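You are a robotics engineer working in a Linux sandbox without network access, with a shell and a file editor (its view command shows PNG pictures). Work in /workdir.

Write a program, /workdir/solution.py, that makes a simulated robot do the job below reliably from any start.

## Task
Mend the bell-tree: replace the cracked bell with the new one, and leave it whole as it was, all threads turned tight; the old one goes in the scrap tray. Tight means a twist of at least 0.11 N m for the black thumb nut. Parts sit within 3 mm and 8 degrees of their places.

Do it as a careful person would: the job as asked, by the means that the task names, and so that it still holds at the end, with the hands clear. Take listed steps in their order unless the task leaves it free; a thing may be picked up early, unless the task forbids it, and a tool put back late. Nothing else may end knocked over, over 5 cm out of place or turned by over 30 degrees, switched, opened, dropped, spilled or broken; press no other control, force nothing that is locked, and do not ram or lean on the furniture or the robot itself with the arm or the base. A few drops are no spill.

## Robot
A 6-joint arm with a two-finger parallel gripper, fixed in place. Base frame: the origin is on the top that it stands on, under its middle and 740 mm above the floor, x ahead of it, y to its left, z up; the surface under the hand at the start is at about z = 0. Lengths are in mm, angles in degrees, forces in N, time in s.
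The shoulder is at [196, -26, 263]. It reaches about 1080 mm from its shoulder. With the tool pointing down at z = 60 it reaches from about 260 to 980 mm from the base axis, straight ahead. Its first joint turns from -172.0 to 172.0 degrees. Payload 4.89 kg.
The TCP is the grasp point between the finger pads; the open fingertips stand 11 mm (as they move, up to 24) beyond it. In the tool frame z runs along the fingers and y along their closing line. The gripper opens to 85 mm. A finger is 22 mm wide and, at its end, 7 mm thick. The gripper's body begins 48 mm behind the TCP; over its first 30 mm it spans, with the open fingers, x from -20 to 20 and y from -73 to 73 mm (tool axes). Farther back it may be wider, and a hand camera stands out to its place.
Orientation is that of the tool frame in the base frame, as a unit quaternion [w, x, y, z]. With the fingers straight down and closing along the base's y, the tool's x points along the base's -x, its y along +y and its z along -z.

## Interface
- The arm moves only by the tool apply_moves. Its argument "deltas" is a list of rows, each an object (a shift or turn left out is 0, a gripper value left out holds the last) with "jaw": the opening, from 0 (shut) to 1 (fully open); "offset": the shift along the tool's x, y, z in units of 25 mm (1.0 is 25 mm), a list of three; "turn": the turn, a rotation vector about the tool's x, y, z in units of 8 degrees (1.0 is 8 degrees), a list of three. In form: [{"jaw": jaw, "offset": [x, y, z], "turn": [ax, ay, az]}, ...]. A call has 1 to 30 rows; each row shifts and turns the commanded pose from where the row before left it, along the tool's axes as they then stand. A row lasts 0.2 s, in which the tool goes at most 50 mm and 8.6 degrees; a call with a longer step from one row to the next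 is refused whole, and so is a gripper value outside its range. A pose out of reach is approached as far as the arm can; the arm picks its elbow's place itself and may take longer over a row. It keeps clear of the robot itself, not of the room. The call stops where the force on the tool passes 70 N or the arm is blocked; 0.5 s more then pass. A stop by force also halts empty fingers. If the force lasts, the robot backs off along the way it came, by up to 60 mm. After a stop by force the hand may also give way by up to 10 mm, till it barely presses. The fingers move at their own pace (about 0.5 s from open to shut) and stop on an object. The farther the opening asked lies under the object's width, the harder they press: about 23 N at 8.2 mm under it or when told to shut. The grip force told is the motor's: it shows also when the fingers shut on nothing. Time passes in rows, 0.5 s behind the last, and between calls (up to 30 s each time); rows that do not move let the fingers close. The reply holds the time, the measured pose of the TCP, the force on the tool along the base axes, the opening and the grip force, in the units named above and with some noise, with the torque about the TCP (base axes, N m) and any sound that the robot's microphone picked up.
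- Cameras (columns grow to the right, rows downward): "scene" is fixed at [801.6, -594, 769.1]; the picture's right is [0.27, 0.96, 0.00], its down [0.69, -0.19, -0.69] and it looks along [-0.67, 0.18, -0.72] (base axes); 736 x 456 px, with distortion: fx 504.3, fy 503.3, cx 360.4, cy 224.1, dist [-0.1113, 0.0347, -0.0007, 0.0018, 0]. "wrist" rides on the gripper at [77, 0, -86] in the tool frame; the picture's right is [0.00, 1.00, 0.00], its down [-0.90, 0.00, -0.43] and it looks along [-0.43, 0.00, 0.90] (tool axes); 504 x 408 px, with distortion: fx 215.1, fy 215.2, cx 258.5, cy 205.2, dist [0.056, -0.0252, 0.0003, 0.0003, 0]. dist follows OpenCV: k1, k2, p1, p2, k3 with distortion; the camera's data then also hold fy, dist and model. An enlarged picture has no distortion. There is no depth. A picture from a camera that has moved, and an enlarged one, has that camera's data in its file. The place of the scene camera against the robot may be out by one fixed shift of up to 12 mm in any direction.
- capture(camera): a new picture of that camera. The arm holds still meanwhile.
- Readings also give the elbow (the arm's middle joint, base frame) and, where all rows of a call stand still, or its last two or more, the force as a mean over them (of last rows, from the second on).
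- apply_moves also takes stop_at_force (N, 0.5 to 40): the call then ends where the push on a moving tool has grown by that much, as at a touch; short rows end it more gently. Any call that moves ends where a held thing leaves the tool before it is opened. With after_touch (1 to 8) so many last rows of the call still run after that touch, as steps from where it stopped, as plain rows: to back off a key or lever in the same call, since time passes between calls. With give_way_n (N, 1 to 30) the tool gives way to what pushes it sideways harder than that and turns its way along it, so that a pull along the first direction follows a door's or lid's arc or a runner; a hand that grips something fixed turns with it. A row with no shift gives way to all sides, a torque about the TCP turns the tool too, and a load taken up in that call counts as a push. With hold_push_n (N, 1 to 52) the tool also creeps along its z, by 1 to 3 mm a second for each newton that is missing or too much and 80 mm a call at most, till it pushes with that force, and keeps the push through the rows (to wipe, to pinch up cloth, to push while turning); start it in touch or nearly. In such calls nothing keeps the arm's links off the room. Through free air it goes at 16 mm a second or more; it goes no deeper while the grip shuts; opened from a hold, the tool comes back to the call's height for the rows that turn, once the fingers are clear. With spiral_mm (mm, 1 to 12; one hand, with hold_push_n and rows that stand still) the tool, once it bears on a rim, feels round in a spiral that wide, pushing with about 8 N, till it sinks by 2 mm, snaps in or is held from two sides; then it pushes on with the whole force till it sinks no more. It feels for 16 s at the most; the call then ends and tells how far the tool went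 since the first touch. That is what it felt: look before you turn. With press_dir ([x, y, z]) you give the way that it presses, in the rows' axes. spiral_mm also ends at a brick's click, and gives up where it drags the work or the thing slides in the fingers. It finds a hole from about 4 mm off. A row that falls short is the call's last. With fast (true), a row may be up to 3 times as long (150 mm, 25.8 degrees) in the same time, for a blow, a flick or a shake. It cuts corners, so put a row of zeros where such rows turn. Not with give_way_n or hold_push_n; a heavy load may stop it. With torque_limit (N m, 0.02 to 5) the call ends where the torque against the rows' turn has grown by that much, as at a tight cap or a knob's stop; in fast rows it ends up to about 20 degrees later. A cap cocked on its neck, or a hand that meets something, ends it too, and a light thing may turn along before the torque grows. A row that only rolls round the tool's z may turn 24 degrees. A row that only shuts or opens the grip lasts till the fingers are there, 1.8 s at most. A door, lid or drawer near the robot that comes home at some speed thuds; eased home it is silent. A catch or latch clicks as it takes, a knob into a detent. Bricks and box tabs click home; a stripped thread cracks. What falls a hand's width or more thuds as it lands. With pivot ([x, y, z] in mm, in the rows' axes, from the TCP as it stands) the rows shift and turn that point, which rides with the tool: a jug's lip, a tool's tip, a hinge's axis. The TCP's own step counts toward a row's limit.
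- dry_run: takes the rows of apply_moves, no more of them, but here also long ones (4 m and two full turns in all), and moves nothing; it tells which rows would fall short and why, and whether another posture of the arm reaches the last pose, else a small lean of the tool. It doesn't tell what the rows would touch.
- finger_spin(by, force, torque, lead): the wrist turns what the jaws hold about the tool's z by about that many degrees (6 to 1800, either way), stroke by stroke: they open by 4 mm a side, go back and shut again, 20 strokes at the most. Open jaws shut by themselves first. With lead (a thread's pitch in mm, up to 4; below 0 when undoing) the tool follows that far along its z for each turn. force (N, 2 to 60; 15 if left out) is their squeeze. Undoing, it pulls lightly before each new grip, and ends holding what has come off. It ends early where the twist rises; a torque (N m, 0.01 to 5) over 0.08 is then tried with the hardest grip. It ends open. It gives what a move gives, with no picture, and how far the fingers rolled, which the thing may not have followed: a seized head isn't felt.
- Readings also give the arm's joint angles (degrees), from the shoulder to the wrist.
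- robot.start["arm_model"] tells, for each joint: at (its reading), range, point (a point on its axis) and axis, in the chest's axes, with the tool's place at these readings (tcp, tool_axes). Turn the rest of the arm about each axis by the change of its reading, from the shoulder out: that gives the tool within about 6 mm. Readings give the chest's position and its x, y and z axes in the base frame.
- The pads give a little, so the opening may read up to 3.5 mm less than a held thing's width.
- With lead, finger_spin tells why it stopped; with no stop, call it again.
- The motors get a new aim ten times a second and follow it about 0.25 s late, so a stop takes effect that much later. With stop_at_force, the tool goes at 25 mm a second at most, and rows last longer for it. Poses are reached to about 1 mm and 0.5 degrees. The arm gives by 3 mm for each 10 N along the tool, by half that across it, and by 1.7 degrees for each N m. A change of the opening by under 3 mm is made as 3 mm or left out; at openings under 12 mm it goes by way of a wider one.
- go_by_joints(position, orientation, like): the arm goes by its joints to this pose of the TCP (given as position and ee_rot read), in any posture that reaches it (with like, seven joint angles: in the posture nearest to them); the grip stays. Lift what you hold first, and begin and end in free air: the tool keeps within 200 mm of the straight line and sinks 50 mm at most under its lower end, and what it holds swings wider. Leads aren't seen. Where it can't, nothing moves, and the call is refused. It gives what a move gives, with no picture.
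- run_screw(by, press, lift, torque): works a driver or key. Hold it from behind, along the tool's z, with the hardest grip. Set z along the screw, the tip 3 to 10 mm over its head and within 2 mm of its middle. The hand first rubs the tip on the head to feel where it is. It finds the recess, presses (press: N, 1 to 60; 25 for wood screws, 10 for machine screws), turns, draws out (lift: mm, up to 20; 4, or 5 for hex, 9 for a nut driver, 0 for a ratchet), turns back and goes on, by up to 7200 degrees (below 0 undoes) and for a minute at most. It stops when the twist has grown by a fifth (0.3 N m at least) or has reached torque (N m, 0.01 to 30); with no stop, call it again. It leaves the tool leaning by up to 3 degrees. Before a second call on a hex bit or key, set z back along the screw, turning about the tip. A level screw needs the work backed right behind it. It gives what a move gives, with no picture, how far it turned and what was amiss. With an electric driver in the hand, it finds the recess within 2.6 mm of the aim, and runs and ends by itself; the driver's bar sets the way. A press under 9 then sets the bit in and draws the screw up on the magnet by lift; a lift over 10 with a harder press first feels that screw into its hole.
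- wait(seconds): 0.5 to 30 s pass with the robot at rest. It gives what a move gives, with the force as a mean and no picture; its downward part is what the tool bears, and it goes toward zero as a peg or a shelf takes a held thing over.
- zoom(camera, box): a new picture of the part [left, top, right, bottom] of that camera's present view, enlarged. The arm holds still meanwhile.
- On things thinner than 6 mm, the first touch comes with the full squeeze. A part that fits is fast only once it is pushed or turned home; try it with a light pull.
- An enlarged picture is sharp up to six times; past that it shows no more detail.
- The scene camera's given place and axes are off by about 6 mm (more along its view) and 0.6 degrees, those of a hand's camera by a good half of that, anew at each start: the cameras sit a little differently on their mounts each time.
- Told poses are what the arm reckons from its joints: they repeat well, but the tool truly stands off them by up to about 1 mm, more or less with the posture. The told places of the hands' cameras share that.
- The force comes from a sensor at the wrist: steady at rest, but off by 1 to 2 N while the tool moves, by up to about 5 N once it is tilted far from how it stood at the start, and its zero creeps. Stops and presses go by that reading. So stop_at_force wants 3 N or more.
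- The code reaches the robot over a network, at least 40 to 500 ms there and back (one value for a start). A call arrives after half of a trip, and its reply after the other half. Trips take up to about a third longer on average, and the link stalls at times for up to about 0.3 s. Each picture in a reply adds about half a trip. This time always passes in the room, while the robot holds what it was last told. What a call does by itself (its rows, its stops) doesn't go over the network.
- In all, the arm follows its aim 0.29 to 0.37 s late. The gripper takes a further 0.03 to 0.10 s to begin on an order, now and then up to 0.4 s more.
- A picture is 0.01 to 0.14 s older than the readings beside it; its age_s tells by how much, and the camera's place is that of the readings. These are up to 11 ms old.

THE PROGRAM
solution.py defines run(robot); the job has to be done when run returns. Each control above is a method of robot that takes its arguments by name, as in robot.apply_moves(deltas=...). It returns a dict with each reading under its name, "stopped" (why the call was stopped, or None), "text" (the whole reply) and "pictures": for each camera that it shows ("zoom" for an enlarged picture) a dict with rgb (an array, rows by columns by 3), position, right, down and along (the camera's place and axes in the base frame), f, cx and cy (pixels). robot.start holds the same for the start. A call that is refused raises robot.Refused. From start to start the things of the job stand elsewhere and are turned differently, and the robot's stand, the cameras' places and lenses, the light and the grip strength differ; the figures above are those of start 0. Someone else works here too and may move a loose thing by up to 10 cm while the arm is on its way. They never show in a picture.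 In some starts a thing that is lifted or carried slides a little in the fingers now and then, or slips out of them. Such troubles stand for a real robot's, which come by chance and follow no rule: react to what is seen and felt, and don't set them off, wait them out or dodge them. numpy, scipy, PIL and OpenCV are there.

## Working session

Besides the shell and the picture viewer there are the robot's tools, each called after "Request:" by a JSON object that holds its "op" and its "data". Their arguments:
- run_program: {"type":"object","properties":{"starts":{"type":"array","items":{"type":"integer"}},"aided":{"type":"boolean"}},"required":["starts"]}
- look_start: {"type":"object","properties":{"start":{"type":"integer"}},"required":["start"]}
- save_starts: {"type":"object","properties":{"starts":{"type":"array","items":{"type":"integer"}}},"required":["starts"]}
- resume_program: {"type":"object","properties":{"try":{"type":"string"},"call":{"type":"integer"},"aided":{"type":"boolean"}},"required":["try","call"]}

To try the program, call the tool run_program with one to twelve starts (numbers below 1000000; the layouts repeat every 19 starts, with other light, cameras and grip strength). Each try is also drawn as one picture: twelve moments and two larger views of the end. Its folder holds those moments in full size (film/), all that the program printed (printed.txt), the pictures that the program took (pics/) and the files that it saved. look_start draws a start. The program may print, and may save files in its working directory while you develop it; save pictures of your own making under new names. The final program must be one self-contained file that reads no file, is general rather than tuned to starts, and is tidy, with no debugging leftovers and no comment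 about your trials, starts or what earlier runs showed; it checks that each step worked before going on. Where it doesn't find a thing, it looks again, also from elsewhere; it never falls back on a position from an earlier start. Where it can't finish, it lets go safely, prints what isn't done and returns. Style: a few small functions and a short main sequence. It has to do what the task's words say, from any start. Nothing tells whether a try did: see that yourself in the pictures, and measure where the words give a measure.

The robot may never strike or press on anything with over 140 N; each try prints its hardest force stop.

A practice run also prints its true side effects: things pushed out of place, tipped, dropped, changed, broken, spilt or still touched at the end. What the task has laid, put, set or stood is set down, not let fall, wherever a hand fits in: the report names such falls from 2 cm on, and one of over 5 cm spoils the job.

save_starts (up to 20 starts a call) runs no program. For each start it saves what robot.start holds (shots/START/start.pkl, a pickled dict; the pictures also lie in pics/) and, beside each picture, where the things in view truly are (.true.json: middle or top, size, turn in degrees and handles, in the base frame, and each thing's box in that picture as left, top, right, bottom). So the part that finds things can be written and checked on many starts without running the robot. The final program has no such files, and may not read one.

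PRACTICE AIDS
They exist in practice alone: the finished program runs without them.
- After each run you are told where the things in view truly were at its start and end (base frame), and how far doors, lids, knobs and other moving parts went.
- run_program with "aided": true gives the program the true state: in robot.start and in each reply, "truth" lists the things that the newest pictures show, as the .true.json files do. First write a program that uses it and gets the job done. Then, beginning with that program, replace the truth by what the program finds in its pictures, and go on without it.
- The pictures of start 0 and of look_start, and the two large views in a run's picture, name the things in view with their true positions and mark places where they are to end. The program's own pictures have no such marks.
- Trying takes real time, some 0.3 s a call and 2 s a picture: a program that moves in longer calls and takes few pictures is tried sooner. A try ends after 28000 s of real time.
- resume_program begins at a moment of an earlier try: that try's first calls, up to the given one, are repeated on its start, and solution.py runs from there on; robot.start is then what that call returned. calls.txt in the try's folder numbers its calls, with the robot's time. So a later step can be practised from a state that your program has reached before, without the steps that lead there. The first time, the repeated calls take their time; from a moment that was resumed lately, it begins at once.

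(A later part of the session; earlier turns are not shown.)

Request:
{"op": "run_program", "data": {"starts": [1,2,4,7,8,10,13,17], "aided": true}}

```text
start 1: the program ran to its end; ended at 38 s after 36 calls; force stops 0; side effects: none; picture: runs/006_start1/film.png
truly, at the start (base frame, mm): bell tree stand middle [268.0, -478.0, 97.0], turned -162.0 degrees; brass bell middle [268.0, -478.0, 52.0], turned -162.0 degrees; brass bell middle [268.0, -478.0, 75.0], turned -162.0 degrees; brass bell middle [268.0, -478.0, 99.0], turned -162.0 degrees; new bell middle [28.0, -455.0, 20.0], turned -170.0 degrees; brass bell middle [268.0, -478.0, 147.0], turned -162.0 degrees; brass bell middle [268.0, -478.0, 171.0], turned -162.0 degrees; black thumb nut middle [268.0, -478.0, 190.0], turned -162.0 degrees; cracked bell middle [268.0, -478.0, 123.0], turned -162.0 degrees; scrap tray top [360.0, -667.0, 4.0], turned 131.0 degrees; felted board middle [74.0, -378.0, 6.0], turned 135.0 degrees; bell tree leaflet middle [-159.0, -505.0, 133.0], turned 132.0 degrees
truly, at the end (base frame, mm): bell tree stand middle [268.0, -478.0, 97.0], turned -162.0 degrees; brass bell middle [268.0, -478.0, 52.0], turned -162.0 degrees; brass bell middle [268.0, -478.0, 75.0], turned -162.0 degrees; brass bell middle [268.0, -478.0, 99.0], turned -162.0 degrees; new bell middle [28.0, -455.0, 20.0], turned -170.0 degrees; brass bell middle [268.0, -478.0, 147.0], turned -162.0 degrees; brass bell middle [268.0, -478.0, 171.0], turned -162.0 degrees; black thumb nut middle [268.0, -478.0, 190.0], turned -162.0 degrees; cracked bell middle [268.0, -478.0, 123.0], turned -162.0 degrees; scrap tray top [360.0, -667.0, 4.0], turned 131.0 degrees; felted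 board middle [74.0, -378.0, 6.0], turned 135.0 degrees; bell tree leaflet middle [-159.0, -505.0, 133.0], turned 132.0 degrees; scrap tray middle [360.0, -667.0, 13.0], turned 131.0 degrees
go t 1.1 p [106.1, -440.5, 430.3] F [0.0, 0.2, -0.6] T [-0.03, -0.01, -0.01] w 85.2 g 0.1 
go t 3.5 p [266.9, -477.7, 430.0] F [-0.3, -0.4, -1.0] T [0.04, 0.01, 0.0] w 85.2 g 0.0 
go t 7.0 p [267.1, -478.1, 430.4] F [0.3, 0.4, -0.2] T [-0.04, 0.03, 0.02] w 85.2 g 0.0 
go t 11.3 p [267.4, -477.7, 430.3] F [0.7, -0.1, 0.7] T [-0.02, 0.14, -0.01] w 85.2 g 0.0 
go t 13.3 p [268.4, -477.5, 240.5] F [0.4, -0.2, 0.5] T [0.04, 0.05, 0.01] w 85.2 g 0.0 
go t 15.4 p [268.0, -478.0, 240.4] F [1.6, 0.5, 1.5] T [-0.09, 0.29, -0.03] w 85.2 g 0.2 
go t 18.8 p [268.0, -478.1, 240.0] F [0.8, 0.8, -0.9] T [-0.02, 0.12, 0.12] w 85.2 g 0.1 
go t 22.0 p [267.5, -477.6, 240.7] F [-0.3, -1.0, -2.0] T [0.08, 0.15, -0.06] w 85.2 g 0.1 
go t 24.1 p [268.2, -478.0, 239.8] F [0.5, -0.1, -0.1] T [0.0, 0.07, 0.01] w 85.2 g 0.0 
go t 27.7 p [267.9, -478.2, 259.9] F [0.7, 1.3, -1.1] T [-0.01, 0.14, 0.12] w 85.2 g 0.1 
err [0.1 0.2 0.1] [-0.11  0.   -0.04]
go t 28.6 p [267.9, -478.2, 259.6] F [0.7, 0.7, -0.9] T [0.01, 0.13, 0.1] w 85.2 g 0.1 
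err [0.1 0.2 0.4] [ 0.03 -0.07 -0.16]
go t 29.5 p [268.1, -477.2, 260.5] F [0.7, 0.5, -1.1] T [0.04, 0.11, 0.09] w 85.2 g 0.1 
err [-0.1 -0.8 -0.5] [ 0.03 -0.07 -0.16]
go t 30.4 p [268.0, -478.1, 260.5] F [0.4, 1.0, -0.8] T [-0.04, 0.08, 0.07] w 85.2 g 0.1 
err [ 0.   0.1 -0.5] [ 0.03 -0.07 -0.16]
go t 31.4 p [268.1, -478.2, 259.3] F [0.8, 0.8, -1.0] T [-0.01, 0.13, 0.12] w 85.2 g 0.0 
err [-0.1  0.2  0.7] [ 0.03 -0.07 -0.16]
go t 32.3 p [268.1, -478.1, 260.4] F [0.8, 0.7, -0.9] T [-0.01, 0.13, 0.12] w 85.2 g 0.0 
err [-0.1  0.1 -0.4] [ 0.03 -0.07 -0.16]
go t 33.2 p [268.1, -478.2, 259.4] F [0.6, 0.7, -0.8] T [0.0, 0.11, 0.11] w 85.2 g 0.2 
go t 35.2 p [27.6, -454.4, 199.4] F [0.9, 0.4, -0.8] T [0.02, 0.16, 0.13] w 85.2 g 0.1 
    new bell [28.0, -455.0, 20.0] [57.0, 55.0, 22.0] yaw -170.0 tilt 20 [-4.0, 44.0]
go t 36.7 p [27.8, -454.9, 109.8] F [0.5, 0.8, -0.6] T [-0.07, 0.09, 0.08] w 85.2 g 0.0 
    new bell [28.0, -455.0, 20.0] [57.0, 55.0, 22.0] yaw -170.0 tilt 20 [-4.0, 44.0]
go t 38.0 p [68.2, -455.3, 110.1] F [0.0, 0.7, -0.7] T [-0.01, 0.03, 0.04] w 85.2 g 0.0 
    new bell [28.0, -455.0, 20.0] [57.0, 55.0, 22.0] yaw -170.0 tilt 20 [-4.0, 44.0]
wall 1798086966.4875119 87.67621517181396

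start 2: the program ran to its end; ended at 40 s after 36 calls; force stops 0; side effects: none; picture: runs/006_start2/film.png
truly, at the start (base frame, mm): bell tree stand middle [492.0, -267.0, 97.0], turned 121.0 degrees; brass bell middle [492.0, -267.0, 52.0], turned 121.0 degrees; brass bell middle [492.0, -267.0, 75.0], turned 121.0 degrees; brass bell middle [492.0, -267.0, 99.0], turned 121.0 degrees; new bell middle [248.0, -254.0, 20.0], turned -89.0 degrees; brass bell middle [492.0, -267.0, 147.0], turned 121.0 degrees; brass bell middle [492.0, -267.0, 171.0], turned 121.0 degrees; black thumb nut middle [492.0, -267.0, 190.0], turned 121.0 degrees; cracked bell middle [492.0, -267.0, 123.0], turned 121.0 degrees; scrap tray top [722.0, -209.0, 4.0], turned -175.0 degrees; felted board middle [315.0, -211.0, 6.0], turned -171.0 degrees; scrap tray middle [722.0, -209.0, 13.0], turned -175.0 degrees; bell tree leaflet middle [237.0, -482.0, 133.0], turned 175.0 degrees
truly, at the end (base frame, mm): bell tree stand middle [492.0, -267.0, 97.0], turned 121.0 degrees; brass bell middle [492.0, -267.0, 52.0], turned 121.0 degrees; brass bell middle [492.0, -267.0, 75.0], turned 121.0 degrees; brass bell middle [492.0, -267.0, 99.0], turned 121.0 degrees; new bell middle [248.0, -254.0, 20.0], turned -89.0 degrees; brass bell middle [492.0, -267.0, 147.0], turned 121.0 degrees; brass bell middle [492.0, -267.0, 171.0], turned 121.0 degrees; black thumb nut middle [492.0, -267.0, 190.0], turned 121.0 degrees; cracked bell middle [492.0, -267.0, 123.0], turned 121.0 degrees; scrap tray top [722.0, -209.0, 4.0], turned -175.0 degrees; felted board middle [315.0, -211.0, 6.0], turned -171.0 degrees; bell tree leaflet middle [237.0, -482.0, 133.0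], turned 175.0 degrees; scrap tray middle [722.0, -209.0, 13.0], turned -175.0 degrees
go t 1.2 p [512.3, -291.7, 430.3] F [0.2, 0.0, -0.6] T [0.0, 0.04, -0.01] w 85.2 g 0.1 
go t 3.3 p [492.3, -266.5, 430.1] F [-0.9, -0.8, -0.2] T [0.11, -0.1, 0.01] w 85.2 g 0.1 
go t 6.9 p [492.4, -266.8, 429.8] F [-0.1, -1.0, -1.2] T [0.24, 0.03, -0.01] w 85.2 g 0.0 
go t 10.6 p [491.8, -266.6, 429.9] F [1.4, 0.4, -0.4] T [-0.04, 0.21, 0.04] w 85.2 g 0.1 
go t 12.9 p [492.3, -267.3, 240.7] F [0.1, -0.2, 0.3] T [0.05, 0.02, 0.01] w 85.2 g 0.1 
go t 15.2 p [491.8, -267.2, 240.3] F [3.2, 1.6, 0.2] T [-0.18, 0.39, 0.1] w 85.2 g 0.2 
go t 18.7 p [492.6, -267.5, 240.0] F [0.8, -0.6, -1.3] T [0.22, 0.2, 0.03] w 85.2 g 0.0 
go t 22.1 p [491.7, -267.5, 240.0] F [-1.3, -2.0, -0.6] T [0.18, -0.07, -0.04] w 85.2 g 0.0 
go t 24.5 p [492.7, -267.1, 239.8] F [-0.4, -0.5, -0.4] T [0.06, -0.04, 0.02] w 85.2 g 0.1 
go t 28.2 p [491.9, -266.8, 260.5] F [0.3, -0.7, -1.2] T [0.25, 0.15, -0.02] w 85.2 g 0.1 
err [ 0.1 -0.2 -0.5] [-0.02  0.04 -0.27]
go t 29.3 p [491.9, -266.9, 259.6] F [0.2, -1.2, -1.5] T [0.31, 0.14, -0.03] w 85.2 g 0.0 
err [ 0.1 -0.1  0.4] [-0.12 -0.04 -0.14]
go t 30.3 p [491.9, -266.9, 259.7] F [0.4, -1.1, -1.4] T [0.3, 0.14, -0.02] w 85.2 g 0.1 
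err [ 0.1 -0.1  0.3] [-0.12 -0.04 -0.14]
go t 31.4 p [492.2, -267.4, 260.5] F [0.6, -0.6, -1.4] T [0.25, 0.17, 0.03] w 85.2 g 0.0 
err [-0.2  0.4 -0.5] [-0.1  -0.08 -0.19]
go t 32.5 p [492.3, -267.2, 260.4] F [0.6, -0.8, -1.3] T [0.27, 0.17, 0.02] w 85.2 g 0.1 
err [-0.3  0.2 -0.4] [-0.12 -0.04 -0.14]
go t 33.5 p [492.0, -266.2, 259.2] F [0.2, -0.9, -1.2] T [0.25, 0.1, -0.04] w 85.2 g 0.0 
err [ 0.  -0.8  0.8] [-0.12 -0.04 -0.14]
go t 34.5 p [492.1, -267.4, 260.3] F [0.4, -0.6, -2.0] T [0.27, 0.18, -0.01] w 85.2 g 0.0 
go t 36.6 p [248.4, -253.6, 199.2] F [0.6, -1.0, -1.4] T [0.28, 0.17, -0.02] w 85.2 g 0.0 
    new bell [248.0, -254.0, 20.0] [57.0, 55.0, 22.0] yaw -89.0 tilt 20 [-1.0, 41.0]
go t 38.2 p [248.2, -253.9, 110.0] F [0.4, -1.0, -1.1] T [0.25, 0.12, 0.0] w 85.2 g 0.1 
    new bell [248.0, -254.0, 20.0] [57.0, 55.0, 22.0] yaw -89.0 tilt 20 [-1.0, 41.0]
go t 39.7 p [287.8, -253.3, 110.1] F [0.4, -0.9, -1.4] T [0.25, 0.15, 0.0] w 85.2 g 0.1 
    new bell [248.0, -254.0, 20.0] [57.0, 55.0, 22.0] yaw -89.0 tilt 20 [-1.0, 41.0]
wall 1798086961.494499 93.55367302894592

start 4: the program ran to its end; ended at 41 s after 36 calls; force stops 0; side effects: none; picture: runs/006_start4/film.png
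truly, at the start (base frame, mm): bell tree stand middle [312.0, -435.0, 97.0], turned -166.0 degrees; brass bell middle [312.0, -435.0, 52.0], turned -166.0 degrees; brass bell middle [312.0, -435.0, 75.0], turned -166.0 degrees; brass bell middle [312.0, -435.0, 99.0], turned -166.0 degrees; new bell middle [181.0, -284.0, 19.0], turned 171.0 degrees; brass bell middle [312.0, -435.0, 147.0], turned -166.0 degrees; brass bell middle [312.0, -435.0, 171.0], turned -166.0 degrees; black thumb nut middle [312.0, -435.0, 190.0], turned -166.0 degrees; cracked bell middle [312.0, -435.0, 123.0], turned -166.0 degrees; scrap tray top [407.0, -642.0, 4.0], turned 126.0 degrees; felted board middle [110.0, -341.0, 6.0], turned 138.0 degrees
truly, at the end (base frame, mm): bell tree stand middle [312.0, -435.0, 97.0], turned -166.0 degrees; brass bell middle [312.0, -435.0, 52.0], turned -166.0 degrees; brass bell middle [312.0, -435.0, 75.0], turned -166.0 degrees; brass bell middle [312.0, -435.0, 99.0], turned -166.0 degrees; new bell middle [181.0, -284.0, 19.0], turned 171.0 degrees; brass bell middle [312.0, -435.0, 147.0], turned -166.0 degrees; brass bell middle [312.0, -435.0, 171.0], turned -166.0 degrees; black thumb nut middle [312.0, -435.0, 190.0], turned -166.0 degrees; cracked bell middle [312.0, -435.0, 123.0], turned -166.0 degrees; scrap tray top [407.0, -642.0, 4.0], turned 126.0 degrees; felted board middle [110.0, -341.0, 6.0], turned 138.0 degrees; bell tree leaflet middle [-113.0, -485.0, 133.0], turned 118.0 degrees; scrap tray middle [407.0, -642.0, 13.0], turned 126.0 degrees
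go t 1.0 p [295.7, -400.9, 429.8] F [0.0, 0.5, -0.5] T [-0.08, 0.01, -0.01] w 85.2 g 0.0 
go t 2.6 p [312.2, -434.9, 430.3] F [-0.5, 0.4, -0.3] T [-0.01, -0.02, 0.02] w 85.2 g 0.0 
go t 6.5 p [312.1, -435.1, 429.9] F [-0.2, 0.1, -0.7] T [0.03, -0.04, -0.01] w 85.2 g 0.1 
go t 10.4 p [312.4, -435.1, 429.8] F [0.4, 0.4, 0.1] T [-0.09, 0.06, -0.02] w 85.2 g 0.1 
go t 12.9 p [312.2, -434.7, 239.6] F [0.0, -0.4, -0.2] T [0.03, 0.0, 0.0] w 85.2 g 0.1 
go t 15.3 p [311.7, -434.6, 240.1] F [0.8, 0.1, -0.6] T [-0.04, 0.0, -0.02] w 85.2 g 0.1 
go t 18.9 p [311.7, -435.0, 239.6] F [-1.0, -0.2, -1.5] T [0.22, -0.11, -0.14] w 85.2 g 0.0 
go t 22.5 p [311.8, -435.1, 240.2] F [-0.8, 0.7, -0.1] T [0.03, -0.05, 0.05] w 85.2 g 0.0 
go t 24.9 p [312.6, -434.5, 240.6] F [0.0, 0.1, -0.1] T [-0.02, 0.0, 0.01] w 85.2 g 0.0 
go t 28.6 p [312.1, -435.3, 259.6] F [-0.6, 0.2, -1.6] T [0.19, -0.06, -0.1] w 85.2 g 0.0 
err [-0.1  0.3  0.4] [ 0.24 -0.12 -0.01]
go t 29.7 p [312.4, -434.4, 260.6] F [-0.9, 0.2, -1.5] T [0.17, -0.09, -0.13] w 85.2 g 0.0 
err [-0.4 -0.6 -0.6] [ 0.36 -0.07  0.11]
go t 30.7 p [311.7, -435.4, 259.4] F [-0.4, 0.4, -0.9] T [0.11, -0.07, -0.07] w 85.2 g 0.0 
err [0.3 0.4 0.6] [ 0.36 -0.07  0.11]
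go t 31.7 p [311.9, -435.4, 260.5] F [-0.4, -0.1, -1.5] T [0.22, -0.04, -0.08] w 85.2 g 0.0 
err [ 0.1  0.4 -0.5] [ 0.36 -0.07  0.11]
go t 32.8 p [312.5, -434.7, 259.6] F [-0.5, -0.2, -1.3] T [0.2, -0.05, -0.1] w 85.2 g 0.1 
err [-0.5 -0.3  0.4] [ 0.36 -0.07  0.11]
go t 33.8 p [311.2, -434.9, 260.4] F [-0.6, 0.0, -1.1] T [0.17, -0.07, -0.11] w 85.2 g 0.0 
err [ 0.8 -0.1 -0.4] [ 0.36 -0.07  0.11]
go t 34.9 p [312.0, -435.6, 259.5] F [-0.7, 0.3, -1.4] T [0.17, -0.08, -0.12] w 85.2 g 0.0 
go t 36.7 p [181.1, -283.9, 199.3] F [-0.7, -0.5, -1.2] T [0.24, -0.08, -0.12] w 85.2 g 0.0 
    new bell [181.0, -284.0, 19.0] [57.0, 55.0, 22.0] yaw 171.0 tilt 19 [-4.0, 42.0]
go t 38.6 p [181.5, -283.3, 109.2] F [-1.1, 0.0, -0.4] T [0.09, -0.14, -0.12] w 85.2 g 0.0 
    new bell [181.0, -284.0, 19.0] [57.0, 55.0, 22.0] yaw 171.0 tilt 19 [-4.0, 42.0]
go t 40.3 p [221.5, -283.7, 109.4] F [-1.5, 0.0, -1.7] T [0.22, -0.16, -0.18] w 85.2 g 0.1 
    new bell [181.0, -284.0, 19.0] [57.0, 55.0, 22.0] yaw 171.0 tilt 19 [-4.0, 42.0]
wall 1798086833.4713624 110.47805738449097

start 7: the program ran to its end; ended at 39 s after 38 calls; force stops 0; side effects: none; picture: runs/006_start7/film.png
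truly, at the start (base frame, mm): bell tree stand middle [582.0, -298.0, 97.0], turned 168.0 degrees; brass bell middle [582.0, -298.0, 52.0], turned 168.0 degrees; brass bell middle [582.0, -298.0, 75.0], turned 168.0 degrees; brass bell middle [582.0, -298.0, 99.0], turned 168.0 degrees; new bell middle [261.0, -190.0, 23.0], turned 123.0 degrees; brass bell middle [582.0, -298.0, 147.0], turned 168.0 degrees; brass bell middle [582.0, -298.0, 171.0], turned 168.0 degrees; black thumb nut middle [582.0, -298.0, 190.0], turned 168.0 degrees; cracked bell middle [582.0, -298.0, 123.0], turned 168.0 degrees; scrap tray top [734.0, -213.0, 4.0], turned -176.0 degrees
truly, at the end (base frame, mm): bell tree stand middle [582.0, -298.0, 97.0], turned 168.0 degrees; brass bell middle [582.0, -298.0, 52.0], turned 168.0 degrees; brass bell middle [582.0, -298.0, 75.0], turned 168.0 degrees; brass bell middle [582.0, -298.0, 99.0], turned 168.0 degrees; new bell middle [261.0, -190.0, 23.0], turned 123.0 degrees; brass bell middle [582.0, -298.0, 147.0], turned 168.0 degrees; brass bell middle [582.0, -298.0, 171.0], turned 168.0 degrees; black thumb nut middle [582.0, -298.0, 190.0], turned 168.0 degrees; cracked bell middle [582.0, -298.0, 123.0], turned 168.0 degrees; scrap tray top [734.0, -213.0, 4.0], turned -176.0 degrees; felted board middle [320.0, -215.0, 6.0], turned 180.0 degrees; bell tree leaflet middle [203.0, -479.0, 133.0], turned 170.0 degrees; scrap tray middle [734.0, -213.0, 13.0], turned -176.0 degrees
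go t 0.9 p [515.8, -316.0, 430.1] F [-0.6, 0.2, -0.2] T [-0.04, -0.09, 0.0] w 85.1 g 0.1 
go t 3.1 p [582.6, -297.8, 429.7] F [-0.5, 1.3, -0.4] T [-0.23, -0.07, 0.05] w 85.1 g 0.0 
go t 6.6 p [582.0, -297.8, 430.4] F [0.3, 1.2, 0.7] T [-0.17, 0.01, 0.05] w 85.1 g 0.0 
go t 10.2 p [581.7, -298.1, 430.3] F [0.4, -0.3, 0.1] T [0.06, 0.06, 0.04] w 85.1 g 0.1 
go t 12.4 p [581.7, -297.8, 239.9] F [-0.3, 0.4, 0.2] T [-0.05, -0.05, 0.03] w 85.1 g 0.0 
go t 14.7 p [582.1, -297.9, 239.7] F [1.1, -0.4, 0.6] T [0.04, 0.16, 0.12] w 85.1 g 0.0 
go t 18.1 p [582.0, -298.1, 240.1] F [1.7, 2.2, 1.1] T [-0.25, 0.1, 0.24] w 85.1 g 0.0 
go t 21.4 p [581.6, -298.0, 240.0] F [-0.9, 2.8, -0.5] T [-0.37, -0.06, 0.24] w 85.1 g 0.1 
go t 23.8 p [581.9, -297.8, 240.0] F [-0.7, -0.2, 0.0] T [0.02, -0.1, 0.02] w 85.1 g 0.1 
go t 27.6 p [582.0, -298.3, 259.9] F [1.7, 1.8, -0.2] T [-0.14, 0.19, 0.2] w 85.1 g 0.0 
err [0.  0.3 0.1] [ 0.09 -0.21 -0.24]
go t 28.5 p [581.8, -297.3, 259.6] F [1.6, 2.1, 0.0] T [-0.18, 0.15, 0.21] w 85.1 g 0.0 
err [ 0.2 -0.7  0.4] [ 0.04 -0.18 -0.1 ]
go t 29.5 p [581.9, -298.2, 260.0] F [1.5, 2.5, 0.3] T [-0.24, 0.13, 0.24] w 85.1 g 0.0 
err [0.1 0.2 0. ] [ 0.04 -0.18 -0.1 ]
go t 30.4 p [581.9, -298.2, 260.1] F [1.4, 2.5, 0.3] T [-0.25, 0.12, 0.23] w 85.1 g 0.1 
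err [ 0.1  0.2 -0.1] [ 0.04 -0.18 -0.1 ]
go t 31.4 p [581.9, -298.2, 260.1] F [1.6, 2.2, 0.0] T [-0.19, 0.16, 0.23] w 85.1 g 0.0 
err [ 0.1  0.2 -0.1] [ 0.04 -0.18 -0.1 ]
go t 32.3 p [581.9, -298.2, 260.1] F [1.4, 2.2, 0.6] T [-0.23, 0.1, 0.22] w 85.1 g 0.2 
err [ 0.1  0.2 -0.1] [ 0.04 -0.18 -0.1 ]
go t 33.3 p [582.9, -297.0, 259.7] F [1.5, 2.3, 0.2] T [-0.21, 0.14, 0.23] w 85.1 g 0.0 
go t 35.8 p [261.4, -188.7, 203.2] F [1.5, 2.3, 0.9] T [-0.26, 0.09, 0.22] w 85.1 g 0.1 
    new bell [261.0, -190.0, 23.0] [57.0, 55.0, 22.0] yaw 123.0 tilt 0 [12.0, 34.0]
go t 37.4 p [260.4, -188.2, 113.4] F [1.8, 1.9, 0.9] T [-0.22, 0.11, 0.23] w 85.1 g 0.1 
    new bell [261.0, -190.0, 23.0] [57.0, 55.0, 22.0] yaw 123.0 tilt 0 [12.0, 34.0]
go t 38.7 p [300.4, -188.8, 113.5] F [1.1, 2.4, 0.6] T [-0.27, 0.05, 0.21] w 85.1 g 0.0 
    new bell [261.0, -190.0, 23.0] [57.0, 55.0, 22.0] yaw 123.0 tilt 0 [12.0, 34.0]
wall 1798086941.23861 105.07289218902588

start 8: the program ran to its end; ended at 56 s after 36 calls; force stops 0; side effects: none; picture: runs/006_start8/film.png
truly, at the start (base frame, mm): bell tree stand middle [219.0, -521.0, 97.0], turned 115.0 degrees; brass bell middle [219.0, -521.0, 52.0], turned 115.0 degrees; brass bell middle [219.0, -521.0, 75.0], turned 115.0 degrees; brass bell middle [219.0, -521.0, 99.0], turned 115.0 degrees; new bell middle [-20.0, -309.0, 18.0], turned -31.0 degrees; brass bell middle [219.0, -521.0, 147.0], turned 115.0 degrees; brass bell middle [219.0, -521.0, 171.0], turned 115.0 degrees; black thumb nut middle [219.0, -521.0, 190.0], turned 115.0 degrees; cracked bell middle [219.0, -521.0, 123.0], turned 115.0 degrees; scrap tray top [364.0, -598.0, 4.0], turned 135.0 degrees
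truly, at the end (base frame, mm): bell tree stand middle [219.0, -521.0, 97.0], turned 115.0 degrees; brass bell middle [219.0, -521.0, 52.0], turned 115.0 degrees; brass bell middle [219.0, -521.0, 75.0], turned 115.0 degrees; brass bell middle [219.0, -521.0, 99.0], turned 115.0 degrees; new bell middle [-20.0, -309.0, 18.0], turned -31.0 degrees; brass bell middle [219.0, -521.0, 147.0], turned 115.0 degrees; brass bell middle [219.0, -521.0, 171.0], turned 115.0 degrees; black thumb nut middle [219.0, -521.0, 190.0], turned 115.0 degrees; cracked bell middle [219.0, -521.0, 123.0], turned 115.0 degrees; scrap tray top [364.0, -598.0, 4.0], turned 135.0 degrees; felted board middle [76.0, -309.0, 6.0], turned 137.0 degrees; bell tree leaflet middle [-181.0, -429.0, 133.0], turned 140.0 degrees
go t 1.1 p [329.4, -453.7, 429.7] F [-0.2, 0.0, 0.3] T [0.01, -0.02, 0.01] w 85.0 g 0.1 
go t 3.0 p [219.0, -520.5, 429.7] F [1.2, 0.8, -0.5] T [-0.1, 0.16, 0.07] w 85.0 g 0.0 
go t 8.1 p [218.9, -520.6, 430.2] F [0.1, 0.3, -0.8] T [0.0, -0.02, 0.03] w 85.0 g 0.0 
go t 13.3 p [219.2, -520.4, 430.0] F [-0.6, -1.1, 0.8] T [0.16, -0.04, 0.03] w 85.0 g 0.0 
go t 17.1 p [218.7, -521.1, 240.0] F [-0.3, -0.1, 0.1] T [0.02, -0.05, 0.0] w 85.0 g 0.1 
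go t 20.5 p [219.2, -520.5, 240.6] F [-1.1, -2.1, 1.5] T [0.26, 0.06, 0.18] w 85.0 g 0.1 
go t 24.8 p [218.6, -521.1, 240.1] F [0.9, 0.5, -1.1] T [0.02, 0.08, 0.13] w 85.0 g 0.1 
go t 29.2 p [218.6, -521.0, 240.6] F [2.1, 1.3, -1.2] T [-0.16, 0.31, 0.17] w 85.0 g 0.2 
go t 32.5 p [219.2, -520.9, 240.0] F [0.1, 0.1, 0.0] T [0.0, -0.02, 0.0] w 85.0 g 0.1 
go t 36.9 p [219.1, -521.1, 259.9] F [0.9, 0.9, -1.0] T [-0.01, 0.07, 0.12] w 85.0 g 0.1 
err [-0.1  0.1  0.1] [ 0.06 -0.02 -0.21]
go t 38.4 p [219.0, -521.1, 260.0] F [0.9, 0.9, -1.1] T [0.0, 0.08, 0.13] w 85.0 g 0.1 
err [0.  0.1 0. ] [ 0.13  0.05 -0.18]
go t 39.8 p [219.0, -521.1, 259.9] F [1.0, 0.9, -1.1] T [0.01, 0.09, 0.13] w 85.0 g 0.1 
err [0.  0.1 0.1] [ 0.13  0.05 -0.18]
go t 41.2 p [219.0, -521.1, 260.0] F [0.9, 1.0, -1.2] T [0.02, 0.08, 0.13] w 85.0 g 0.0 
err [0.  0.1 0. ] [ 0.13  0.05 -0.18]
go t 42.6 p [219.0, -521.1, 260.0] F [0.8, 0.9, -1.0] T [0.0, 0.07, 0.12] w 85.0 g 0.2 
err [0.  0.1 0. ] [ 0.13  0.05 -0.18]
go t 44.1 p [218.9, -520.1, 259.8] F [1.1, 0.7, -1.0] T [0.01, 0.1, 0.15] w 85.0 g 0.2 
err [ 0.1 -0.9  0.2] [ 0.13  0.05 -0.18]
go t 45.5 p [219.0, -520.9, 260.6] F [0.9, 0.8, -1.1] T [0.02, 0.07, 0.12] w 85.0 g 0.0 
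go t 48.3 p [-14.5, -311.4, 199.8] F [1.1, 0.8, -0.9] T [-0.01, 0.1, 0.16] w 85.0 g 0.1 out of reach, approached as far as the arm can: row 8 (row 8: the arm would meet the robot's body; short by 6.0 mm and 0.0 degrees)
    new bell [-20.0, -309.0, 18.0] [57.0, 55.0, 22.0] yaw -31.0 tilt 16 [-1.0, 38.0]
go t 51.2 p [-14.6, -311.9, 181.6] F [1.0, 0.5, -0.7] T [-0.01, 0.1, 0.15] w 85.0 g 0.1 out of reach, approached as far as the arm can: row 1 (row 1: the arm would meet the robot's body; short by 27.0 mm and 0.0 degrees)
    new bell [-20.0, -309.0, 18.0] [57.0, 55.0, 22.0] yaw -31.0 tilt 16 [-1.0, 38.0]
go t 54.2 p [25.9, -312.5, 181.3] F [0.6, 0.9, -1.2] T [-0.01, 0.04, 0.09] w 85.0 g 0.1 
    new bell [-20.0, -309.0, 18.0] [57.0, 55.0, 22.0] yaw -31.0 tilt 16 [-1.0, 38.0]
wall 1798086831.223004 132.90708255767822

start 10: the program ran to its end; ended at 48 s after 36 calls; force stops 0; side effects: none; picture: runs/006_start10/film.png
truly, at the start (base frame, mm): bell tree stand middle [542.0, -252.0, 97.0], turned -167.0 degrees; brass bell middle [542.0, -252.0, 52.0], turned -167.0 degrees; brass bell middle [542.0, -252.0, 75.0], turned -167.0 degrees; brass bell middle [542.0, -252.0, 99.0], turned -167.0 degrees; new bell middle [266.0, -250.0, 23.0], turned 143.0 degrees; brass bell middle [542.0, -252.0, 147.0], turned -167.0 degrees; brass bell middle [542.0, -252.0, 171.0], turned -167.0 degrees; black thumb nut middle [542.0, -252.0, 190.0], turned -167.0 degrees; cracked bell middle [542.0, -252.0, 123.0], turned -167.0 degrees; scrap tray top [718.0, -217.0, 4.0], turned 177.0 degrees; felted board middle [302.0, -210.0, 6.0], turned -177.0 degrees; bell tree leaflet middle [175.0, -422.0, 133.0], turned -177.0 degrees
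truly, at the end (base frame, mm): bell tree stand middle [542.0, -252.0, 97.0], turned -167.0 degrees; brass bell middle [542.0, -252.0, 52.0], turned -167.0 degrees; brass bell middle [542.0, -252.0, 75.0], turned -167.0 degrees; brass bell middle [542.0, -252.0, 99.0], turned -167.0 degrees; new bell middle [266.0, -250.0, 23.0], turned 143.0 degrees; brass bell middle [542.0, -252.0, 147.0], turned -167.0 degrees; brass bell middle [542.0, -252.0, 171.0], turned -167.0 degrees; black thumb nut middle [542.0, -252.0, 190.0], turned -167.0 degrees; cracked bell middle [542.0, -252.0, 123.0], turned -167.0 degrees; scrap tray top [718.0, -217.0, 4.0], turned 177.0 degrees; felted board middle [302.0, -210.0, 6.0], turned -177.0 degrees; bell tree leaflet middle [175.0, -422.0, 133.0], turned -177.0 degrees; scrap tray middle [718.0, -217.0, 13.0], turned 177.0 degrees
go t 1.2 p [451.4, -231.1, 430.1] F [0.3, 0.8, -0.2] T [-0.09, 0.06, -0.03] w 85.2 g 0.1 
go t 3.6 p [542.2, -252.1, 430.1] F [-0.1, 0.1, -0.1] T [0.01, 0.0, -0.05] w 85.2 g 0.1 
go t 8.0 p [542.3, -251.9, 429.9] F [0.4, 0.5, 0.1] T [-0.05, 0.06, -0.01] w 85.2 g 0.0 
go t 12.3 p [542.0, -251.7, 430.4] F [-0.6, 0.8, 0.1] T [-0.09, -0.05, 0.0] w 85.2 g 0.0 
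go t 15.3 p [541.9, -251.9, 240.4] F [-0.3, 1.0, 0.2] T [-0.13, -0.04, 0.0] w 85.2 g 0.1 
go t 18.0 p [542.4, -251.7, 240.1] F [-1.0, 1.9, -0.8] T [-0.13, -0.16, -0.09] w 85.2 g 0.2 
go t 21.9 p [542.1, -252.0, 240.3] F [-0.1, 0.8, 0.2] T [-0.01, 0.0, 0.0] w 85.2 g 0.0 
go t 25.7 p [542.1, -251.7, 240.4] F [1.7, -0.4, 0.4] T [0.14, 0.12, -0.23] w 85.2 g 0.2 
go t 28.4 p [541.9, -251.7, 239.9] F [-0.1, 0.2, 0.1] T [-0.03, 0.01, -0.01] w 85.2 g 0.1 
go t 32.6 p [542.5, -251.7, 260.0] F [0.0, 0.3, -0.3] T [0.05, 0.01, -0.04] w 85.2 g 0.0 
err [-0.5 -0.3  0. ] [-0.04  0.03 -0.26]
go t 33.7 p [541.7, -252.5, 259.8] F [-0.1, 0.3, -0.1] T [0.05, 0.0, -0.04] w 85.2 g 0.1 
err [0.3 0.5 0.2] [-0.15 -0.1  -0.08]
go t 34.9 p [542.5, -251.6, 260.0] F [-0.3, 0.3, -0.6] T [0.08, 0.01, -0.05] w 85.2 g 0.0 
err [-0.5 -0.4  0. ] [-0.15 -0.1  -0.08]
go t 36.0 p [541.1, -251.8, 259.8] F [-0.2, 0.7, -0.1] T [-0.01, -0.03, -0.02] w 85.2 g 0.1 
err [ 0.9 -0.2  0.2] [-0.15 -0.1  -0.08]
go t 37.2 p [542.6, -251.6, 259.9] F [-0.4, 0.5, -0.2] T [0.0, -0.04, -0.03] w 85.2 g 0.0 
err [-0.6 -0.4  0.1] [-0.15 -0.1  -0.08]
go t 38.3 p [542.1, -252.7, 259.6] F [-0.2, 0.5, 0.0] T [0.01, -0.02, -0.03] w 85.2 g 0.0 
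err [-0.1  0.7  0.4] [-0.15 -0.1  -0.08]
go t 39.5 p [541.3, -251.9, 260.7] F [0.0, 0.4, 0.4] T [0.01, -0.02, -0.02] w 85.2 g 0.0 
go t 41.8 p [266.1, -249.5, 202.4] F [-0.1, 0.3, 0.2] T [0.0, -0.03, -0.02] w 85.2 g 0.0 
    new bell [266.0, -250.0, 23.0] [57.0, 55.0, 22.0] yaw 143.0 tilt 0 [12.0, 34.0]
go t 44.2 p [265.5, -249.4, 112.5] F [-0.3, 0.0, 0.3] T [0.04, -0.06, -0.05] w 85.2 g 0.0 
    new bell [266.0, -250.0, 23.0] [57.0, 55.0, 22.0] yaw 143.0 tilt 0 [12.0, 34.0]
go t 46.4 p [306.4, -249.2, 113.1] F [-0.2, 0.4, 0.6] T [-0.03, -0.08, -0.03] w 85.2 g 0.2 
    new bell [266.0, -250.0, 23.0] [57.0, 55.0, 22.0] yaw 143.0 tilt 0 [12.0, 34.0]
wall 1798086827.260435 117.82612442970276

start 13: the program ran to its end; ended at 44 s after 36 calls; force stops 0; side effects: none; picture: runs/006_start13/film.png
truly, at the start (base frame, mm): bell tree stand middle [554.0, -292.0, 97.0], turned -158.0 degrees; brass bell middle [554.0, -292.0, 52.0], turned -158.0 degrees; brass bell middle [554.0, -292.0, 75.0], turned -158.0 degrees; brass bell middle [554.0, -292.0, 99.0], turned -158.0 degrees; new bell middle [391.0, -142.0, 20.0], turned -127.0 degrees; brass bell middle [554.0, -292.0, 147.0], turned -158.0 degrees; brass bell middle [554.0, -292.0, 171.0], turned -158.0 degrees; black thumb nut middle [554.0, -292.0, 190.0], turned -158.0 degrees; cracked bell middle [554.0, -292.0, 123.0], turned -158.0 degrees; scrap tray top [729.0, -208.0, 4.0], turned 168.0 degrees
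truly, at the end (base frame, mm): bell tree stand middle [554.0, -292.0, 97.0], turned -158.0 degrees; brass bell middle [554.0, -292.0, 52.0], turned -158.0 degrees; brass bell middle [554.0, -292.0, 75.0], turned -158.0 degrees; brass bell middle [554.0, -292.0, 99.0], turned -158.0 degrees; new bell middle [391.0, -142.0, 20.0], turned -127.0 degrees; brass bell middle [554.0, -292.0, 147.0], turned -158.0 degrees; brass bell middle [554.0, -292.0, 171.0], turned -158.0 degrees; black thumb nut middle [554.0, -292.0, 190.0], turned -158.0 degrees; cracked bell middle [554.0, -292.0, 123.0], turned -158.0 degrees; scrap tray top [729.0, -208.0, 4.0], turned 168.0 degrees; felted board middle [326.0, -204.0, 6.0], turned -171.0 degrees; scrap tray middle [729.0, -208.0, 13.0], turned 168.0 degrees; bell tree leaflet middle [226.0, -462.0, 133.0], turned 180.0 degrees
go t 1.0 p [455.1, -130.9, 429.8] F [-0.5, -0.7, -0.1] T [0.1, -0.08, -0.01] w 85.0 g 0.0 
go t 3.3 p [554.1, -291.6, 429.1] F [-0.6, -0.3, 1.3] T [0.11, -0.12, -0.01] w 85.0 g 0.1 
go t 7.4 p [553.6, -291.6, 429.3] F [0.7, 0.2, 0.3] T [0.01, 0.09, 0.05] w 85.0 g 0.0 
go t 11.5 p [554.1, -292.0, 430.1] F [-0.3, -0.1, -0.3] T [-0.01, -0.06, -0.01] w 85.0 g 0.0 
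go t 14.2 p [554.1, -291.7, 240.0] F [-0.5, 0.1, 0.7] T [-0.02, -0.07, 0.01] w 85.0 g 0.1 
go t 16.7 p [554.1, -291.4, 240.0] F [-0.1, 0.6, -1.3] T [-0.06, -0.14, -0.04] w 85.0 g 0.1 
go t 20.5 p [554.5, -292.2, 239.8] F [1.8, 0.0, 0.5] T [0.02, 0.18, 0.13] w 85.0 g 0.0 
go t 24.1 p [553.7, -291.7, 240.6] F [1.2, -0.9, 0.9] T [0.2, 0.06, -0.18] w 85.0 g 0.1 
go t 26.6 p [554.0, -291.9, 240.1] F [0.2, 0.4, 0.1] T [-0.04, 0.02, -0.01] w 85.0 g 0.0 
go t 30.4 p [553.8, -291.4, 260.3] F [0.8, 0.4, -0.4] T [0.04, 0.13, 0.09] w 85.0 g 0.0 
err [ 0.2 -0.6 -0.3] [ 0.15 -0.11 -0.12]
go t 31.6 p [554.7, -292.2, 259.3] F [1.0, -0.1, -0.2] T [0.07, 0.14, 0.07] w 85.0 g 0.0 
err [-0.7  0.2  0.7] [ 0.04  0.05 -0.01]
go t 32.7 p [553.4, -292.4, 260.0] F [1.2, 0.0, -0.2] T [0.05, 0.16, 0.09] w 85.0 g 0.0 
err [0.6 0.4 0. ] [ 0.04  0.05 -0.01]
go t 33.8 p [554.2, -291.7, 260.1] F [1.0, -0.1, 0.0] T [0.04, 0.12, 0.08] w 85.0 g 0.1 
err [-0.2 -0.3 -0.1] [ 0.04  0.05 -0.01]
go t 34.9 p [553.4, -292.2, 260.0] F [1.0, 0.5, -0.2] T [0.0, 0.13, 0.12] w 85.0 g 0.1 
err [0.6 0.2 0. ] [ 0.04  0.05 -0.01]
go t 36.0 p [554.5, -291.9, 259.8] F [1.1, 0.7, -0.7] T [0.01, 0.17, 0.14] w 85.0 g 0.0 
err [-0.5 -0.1  0.2] [ 0.04  0.05 -0.01]
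go t 37.2 p [554.4, -292.1, 259.9] F [1.0, 0.7, -0.3] T [-0.02, 0.14, 0.14] w 85.0 g 0.2 
go t 39.3 p [391.1, -141.2, 199.8] F [0.6, 0.2, 0.0] T [0.04, 0.07, 0.07] w 85.0 g 0.3 
    new bell [391.0, -142.0, 20.0] [57.0, 55.0, 22.0] yaw -127.0 tilt 19 [-4.0, 43.0]
go t 41.2 p [390.7, -141.4, 110.0] F [1.6, -0.2, 0.9] T [-0.01, 0.13, 0.12] w 85.0 g 0.1 
    new bell [391.0, -142.0, 20.0] [57.0, 55.0, 22.0] yaw -127.0 tilt 19 [-4.0, 43.0]
go t 43.0 p [431.3, -141.7, 110.2] F [0.9, -0.1, 0.2] T [0.03, 0.1, 0.06] w 85.0 g 0.0 
    new bell [391.0, -142.0, 20.0] [57.0, 55.0, 22.0] yaw -127.0 tilt 19 [-4.0, 43.0]
wall 1798086968.2157848 102.90782403945923

start 17: the program ran to its end; ended at 42 s after 36 calls; force stops 0; side effects: none; picture: runs/006_start17/film.png
truly, at the start (base frame, mm): bell tree stand middle [227.0, -450.0, 97.0], turned 160.0 degrees; brass bell middle [227.0, -450.0, 52.0], turned 160.0 degrees; brass bell middle [227.0, -450.0, 75.0], turned 160.0 degrees; brass bell middle [227.0, -450.0, 99.0], turned 160.0 degrees; new bell middle [72.0, -392.0, 19.0], turned -91.0 degrees; brass bell middle [227.0, -450.0, 147.0], turned 160.0 degrees; brass bell middle [227.0, -450.0, 171.0], turned 160.0 degrees; black thumb nut middle [227.0, -450.0, 190.0], turned 160.0 degrees; cracked bell middle [227.0, -450.0, 123.0], turned 160.0 degrees; scrap tray top [354.0, -592.0, 4.0], turned 137.0 degrees
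truly, at the end (base frame, mm): bell tree stand middle [227.0, -450.0, 97.0], turned 160.0 degrees; brass bell middle [227.0, -450.0, 52.0], turned 160.0 degrees; brass bell middle [227.0, -450.0, 75.0], turned 160.0 degrees; brass bell middle [227.0, -450.0, 99.0], turned 160.0 degrees; new bell middle [72.0, -392.0, 19.0], turned -91.0 degrees; brass bell middle [227.0, -450.0, 147.0], turned 160.0 degrees; brass bell middle [227.0, -450.0, 171.0], turned 160.0 degrees; black thumb nut middle [227.0, -450.0, 190.0], turned 160.0 degrees; cracked bell middle [227.0, -450.0, 123.0], turned 160.0 degrees; scrap tray top [354.0, -592.0, 4.0], turned 137.0 degrees; felted board middle [63.0, -300.0, 6.0], turned 135.0 degrees; bell tree leaflet middle [-189.0, -396.0, 133.0], turned 141.0 degrees; scrap tray middle [354.0, -592.0, 13.0], turned 137.0 degrees
go t 1.0 p [413.9, -128.2, 430.2] F [0.1, -0.1, 0.1] T [0.03, 0.0, 0.01] w 85.0 g 0.1 
go t 3.7 p [226.6, -449.4, 429.7] F [0.5, -0.2, 0.8] T [0.02, -0.01, -0.03] w 85.0 g 0.1 
go t 7.5 p [226.6, -449.6, 430.0] F [1.1, 1.2, -0.1] T [-0.15, 0.09, 0.08] w 85.0 g 0.0 
go t 11.4 p [226.8, -450.0, 429.7] F [0.8, 1.5, 0.7] T [-0.2, 0.16, -0.03] w 85.0 g 0.0 
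go t 13.8 p [227.4, -449.4, 239.8] F [0.4, 0.0, 1.1] T [0.02, 0.05, 0.0] w 85.0 g 0.0 
go t 16.2 p [227.3, -449.5, 240.0] F [0.1, 1.7, 0.5] T [-0.16, 0.1, -0.11] w 85.0 g 0.1 
go t 19.8 p [227.0, -450.0, 240.0] F [1.3, 1.6, 0.2] T [-0.16, 0.05, 0.18] w 85.0 g 0.1 
go t 23.3 p [226.9, -449.1, 240.9] F [0.7, -0.8, 1.9] T [0.1, -0.17, -0.14] w 85.0 g 0.1 
go t 25.7 p [227.3, -450.1, 240.1] F [0.8, 0.2, 0.7] T [-0.01, 0.1, -0.01] w 85.0 g 0.1 
go t 29.4 p [227.2, -450.0, 260.3] F [1.7, 1.7, -0.3] T [-0.12, 0.09, 0.2] w 85.0 g 0.1 
err [-0.2  0.  -0.3] [ 0.05 -0.08  0.04]
go t 30.5 p [227.3, -450.0, 260.2] F [1.9, 1.9, -0.2] T [-0.15, 0.1, 0.22] w 85.0 g 0.0 
err [-0.3  0.  -0.2] [ 0.05 -0.08  0.04]
go t 31.6 p [226.6, -450.3, 259.1] F [1.5, 1.1, 0.2] T [-0.09, 0.07, 0.19] w 85.0 g 0.0 
err [0.4 0.3 0.9] [ 0.05 -0.08  0.04]
go t 32.6 p [226.9, -450.0, 260.6] F [1.6, 1.2, -0.1] T [-0.09, 0.08, 0.21] w 85.0 g 0.0 
err [ 0.1  0.  -0.6] [ 0.05 -0.08  0.04]
go t 33.7 p [226.9, -450.0, 260.5] F [1.8, 1.3, 0.0] T [-0.11, 0.11, 0.23] w 85.0 g 0.0 
err [ 0.1  0.  -0.5] [ 0.05 -0.08  0.04]
go t 34.7 p [227.2, -449.2, 259.2] F [1.5, 1.9, 0.2] T [-0.19, 0.06, 0.2] w 85.0 g 0.1 
err [-0.2 -0.8  0.8] [ 0.05 -0.08  0.04]
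go t 35.8 p [227.4, -449.9, 260.3] F [1.6, 2.3, 0.6] T [-0.27, 0.07, 0.21] w 85.0 g 0.0 
go t 37.5 p [72.0, -390.8, 199.2] F [1.8, 1.6, 0.2] T [-0.15, 0.11, 0.24] w 85.0 g 0.1 
    new bell [72.0, -392.0, 19.0] [57.0, 55.0, 22.0] yaw -91.0 tilt 17 [-3.0, 41.0]
go t 39.3 p [72.6, -390.9, 109.0] F [1.8, 2.3, 0.0] T [-0.24, 0.1, 0.27] w 85.0 g 0.1 
    new bell [72.0, -392.0, 19.0] [57.0, 55.0, 22.0] yaw -91.0 tilt 17 [-3.0, 41.0]
go t 41.0 p [112.3, -391.3, 109.3] F [1.1, 2.4, 0.5] T [-0.27, 0.02, 0.17] w 85.0 g 0.0 
    new bell [72.0, -392.0, 19.0] [57.0, 55.0, 22.0] yaw -91.0 tilt 17 [-3.0, 41.0]
wall 1798086833.0820518 110.62693333625793
```

```bash
cd /workdir; ls runs; grep -h wall runs/*/printed.txt; grep -h '^err' runs/*_start{1,2,4}/printed.txt; grep 'new bell \[' runs/*/printed.txt | cut -c1-110; ls runs/*_start1
```

```text
002_start6
003_start6
004_start6
006_start1
006_start10
006_start13
006_start17
006_start2
006_start4
006_start7
006_start8
wall 1798086966.4875119 87.67621517181396
wall 1798086827.260435 117.82612442970276
wall 1798086968.2157848 102.90782403945923
wall 1798086833.0820518 110.62693333625793
wall 1798086961.494499 93.55367302894592
wall 1798086833.4713624 110.47805738449097
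wall 1798086941.23861 105.07289218902588
wall 1798086831.223004 132.90708255767822
err [0.1 0.2 0.1] [-0.11  0.   -0.04]
err [0.1 0.2 0.4] [ 0.03 -0.07 -0.16]
err [-0.1 -0.8 -0.5] [ 0.03 -0.07 -0.16]
err [ 0.   0.1 -0.5] [ 0.03 -0.07 -0.16]
err [-0.1  0.2  0.7] [ 0.03 -0.07 -0.16]
err [-0.1  0.1 -0.4] [ 0.03 -0.07 -0.16]
err [ 0.1 -0.2 -0.5] [-0.02  0.04 -0.27]
err [ 0.1 -0.1  0.4] [-0.12 -0.04 -0.14]
err [ 0.1 -0.1  0.3] [-0.12 -0.04 -0.14]
err [-0.2  0.4 -0.5] [-0.1  -0.08 -0.19]
err [-0.3  0.2 -0.4] [-0.12 -0.04 -0.14]
err [ 0.  -0.8  0.8] [-0.12 -0.04 -0.14]
err [-0.1  0.3  0.4] [ 0.24 -0.12 -0.01]
err [-0.4 -0.6 -0.6] [ 0.36 -0.07  0.11]
err [0.3 0.4 0.6] [ 0.36 -0.07  0.11]
err [ 0.1  0.4 -0.5] [ 0.36 -0.07  0.11]
err [-0.5 -0.3  0.4] [ 0.36 -0.07  0.11]
err [ 0.8 -0.1 -0.4] [ 0.36 -0.07  0.11]
runs/006_start1/printed.txt:    new bell [28.0, -455.0, 20.0] [57.0, 55.0, 22.0] yaw -170.0 tilt 20 [-4.0, 44.
runs/006_start1/printed.txt:    new bell [28.0, -455.0, 20.0] [57.0, 55.0, 22.0] yaw -170.0 tilt 20 [-4.0, 44.
runs/006_start1/printed.txt:    new bell [28.0, -455.0, 20.0] [57.0, 55.0, 22.0] yaw -170.0 tilt 20 [-4.0, 44.
runs/006_start10/printed.txt:    new bell [266.0, -250.0, 23.0] [57.0, 55.0, 22.0] yaw 143.0 tilt 0 [12.0, 34.
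runs/006_start10/printed.txt:    new bell [266.0, -250.0, 23.0] [57.0, 55.0, 22.0] yaw 143.0 tilt 0 [12.0, 34.
runs/006_start10/printed.txt:    new bell [266.0, -250.0, 23.0] [57.0, 55.0, 22.0] yaw 143.0 tilt 0 [12.0, 34.
runs/006_start13/printed.txt:    new bell [391.0, -142.0, 20.0] [57.0, 55.0, 22.0] yaw -127.0 tilt 19 [-4.0, 4
runs/006_start13/printed.txt:    new bell [391.0, -142.0, 20.0] [57.0, 55.0, 22.0] yaw -127.0 tilt 19 [-4.0, 4
runs/006_start13/printed.txt:    new bell [391.0, -142.0, 20.0] [57.0, 55.0, 22.0] yaw -127.0 tilt 19 [-4.0, 4
runs/006_start17/printed.txt:    new bell [72.0, -392.0, 19.0] [57.0, 55.0, 22.0] yaw -91.0 tilt 17 [-3.0, 41.
runs/006_start17/printed.txt:    new bell [72.0, -392.0, 19.0] [57.0, 55.0, 22.0] yaw -91.0 tilt 17 [-3.0, 41.
runs/006_start17/printed.txt:    new bell [72.0, -392.0, 19.0] [57.0, 55.0, 22.0] yaw -91.0 tilt 17 [-3.0, 41.
runs/006_start2/printed.txt:    new bell [248.0, -254.0, 20.0] [57.0, 55.0, 22.0] yaw -89.0 tilt 20 [-1.0, 41.
runs/006_start2/printed.txt:    new bell [248.0, -254.0, 20.0] [57.0, 55.0, 22.0] yaw -89.0 tilt 20 [-1.0, 41.
runs/006_start2/printed.txt:    new bell [248.0, -254.0, 20.0] [57.0, 55.0, 22.0] yaw -89.0 tilt 20 [-1.0, 41.
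runs/006_start4/printed.txt:    new bell [181.0, -284.0, 19.0] [57.0, 55.0, 22.0] yaw 171.0 tilt 19 [-4.0, 42.
runs/006_start4/printed.txt:    new bell [181.0, -284.0, 19.0] [57.0, 55.0, 22.0] yaw 171.0 tilt 19 [-4.0, 42.
runs/006_start4/printed.txt:    new bell [181.0, -284.0, 19.0] [57.0, 55.0, 22.0] yaw 171.0 tilt 19 [-4.0, 42.
runs/006_start7/printed.txt:    new bell [261.0, -190.0, 23.0] [57.0, 55.0, 22.0] yaw 123.0 tilt 0 [12.0, 34.0
runs/006_start7/printed.txt:    new bell [261.0, -190.0, 23.0] [57.0, 55.0, 22.0] yaw 123.0 tilt 0 [12.0, 34.0
runs/006_start7/printed.txt:    new bell [261.0, -190.0, 23.0] [57.0, 55.0, 22.0] yaw 123.0 tilt 0 [12.0, 34.0
runs/006_start8/printed.txt:    new bell [-20.0, -309.0, 18.0] [57.0, 55.0, 22.0] yaw -31.0 tilt 16 [-1.0, 38.
runs/006_start8/printed.txt:    new bell [-20.0, -309.0, 18.0] [57.0, 55.0, 22.0] yaw -31.0 tilt 16 [-1.0, 38.
runs/006_start8/printed.txt:    new bell [-20.0, -309.0, 18.0] [57.0, 55.0, 22.0] yaw -31.0 tilt 16 [-1.0, 38.
calls.txt
film
film.png
log.pkl
pics
printed.txt
solution.py
```

```bash
cd /workdir; cat > dev/ld.py <<'EOF'
import pickle, numpy as np, cv2, glob
from PIL import Image
def load(run): return pickle.load(open(f'/workdir/runs/{run}/log.pkl','rb'))
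def pic(rep): return list(rep['pictures'].values())[0]
def grid(ims,nc,w=None,out='/workdir/pics/m.png'):
    ims=[np.dstack([i]*3) if i.ndim==2 else i for i in ims]
    ims=[np.ascontiguousarray(i.astype(np.uint8)) for i in ims]
    if w: ims=[cv2.resize(i,(w,int(i.shape[0]*w/i.shape[1])),interpolation=cv2.INTER_AREA) for i in ims]
    H=max(i.shape[0] for i in ims);W=max(i.shape[1] for i in ims)
    M=np.zeros((H*((len(ims)+nc-1)//nc),W*min(nc,len(ims)),3),np.uint8)
    for j,i in enumerate(ims): M[(j//nc)*H:(j//nc)*H+i.shape[0],(j%nc)*W:(j%nc)*W+i.shape[1]]=i
    Image.fromarray(M).save(out)
EOF
cd dev; python3 -c "
from ld import *
L=load('006_start7')
ims=[pic(r)['rgb'] for t,r in L if t=='hand']
for s in (8,17):
    L=load(f'006_start{s}')
    ims+=[pic(r)['rgb'] for t,r in L if t=='wide']
for s in (1,4):
    L=load(f'006_start{s}')
    ims+=[pic(r)['rgb'] for t,r in L if t=='bell'][1:]
L=load('006_start13')
ims+=[pic(r)['rgb'] for t,r in L if t=='nut'][2:6]
grid(ims,4,480)
"
```

```text
(no output)
```

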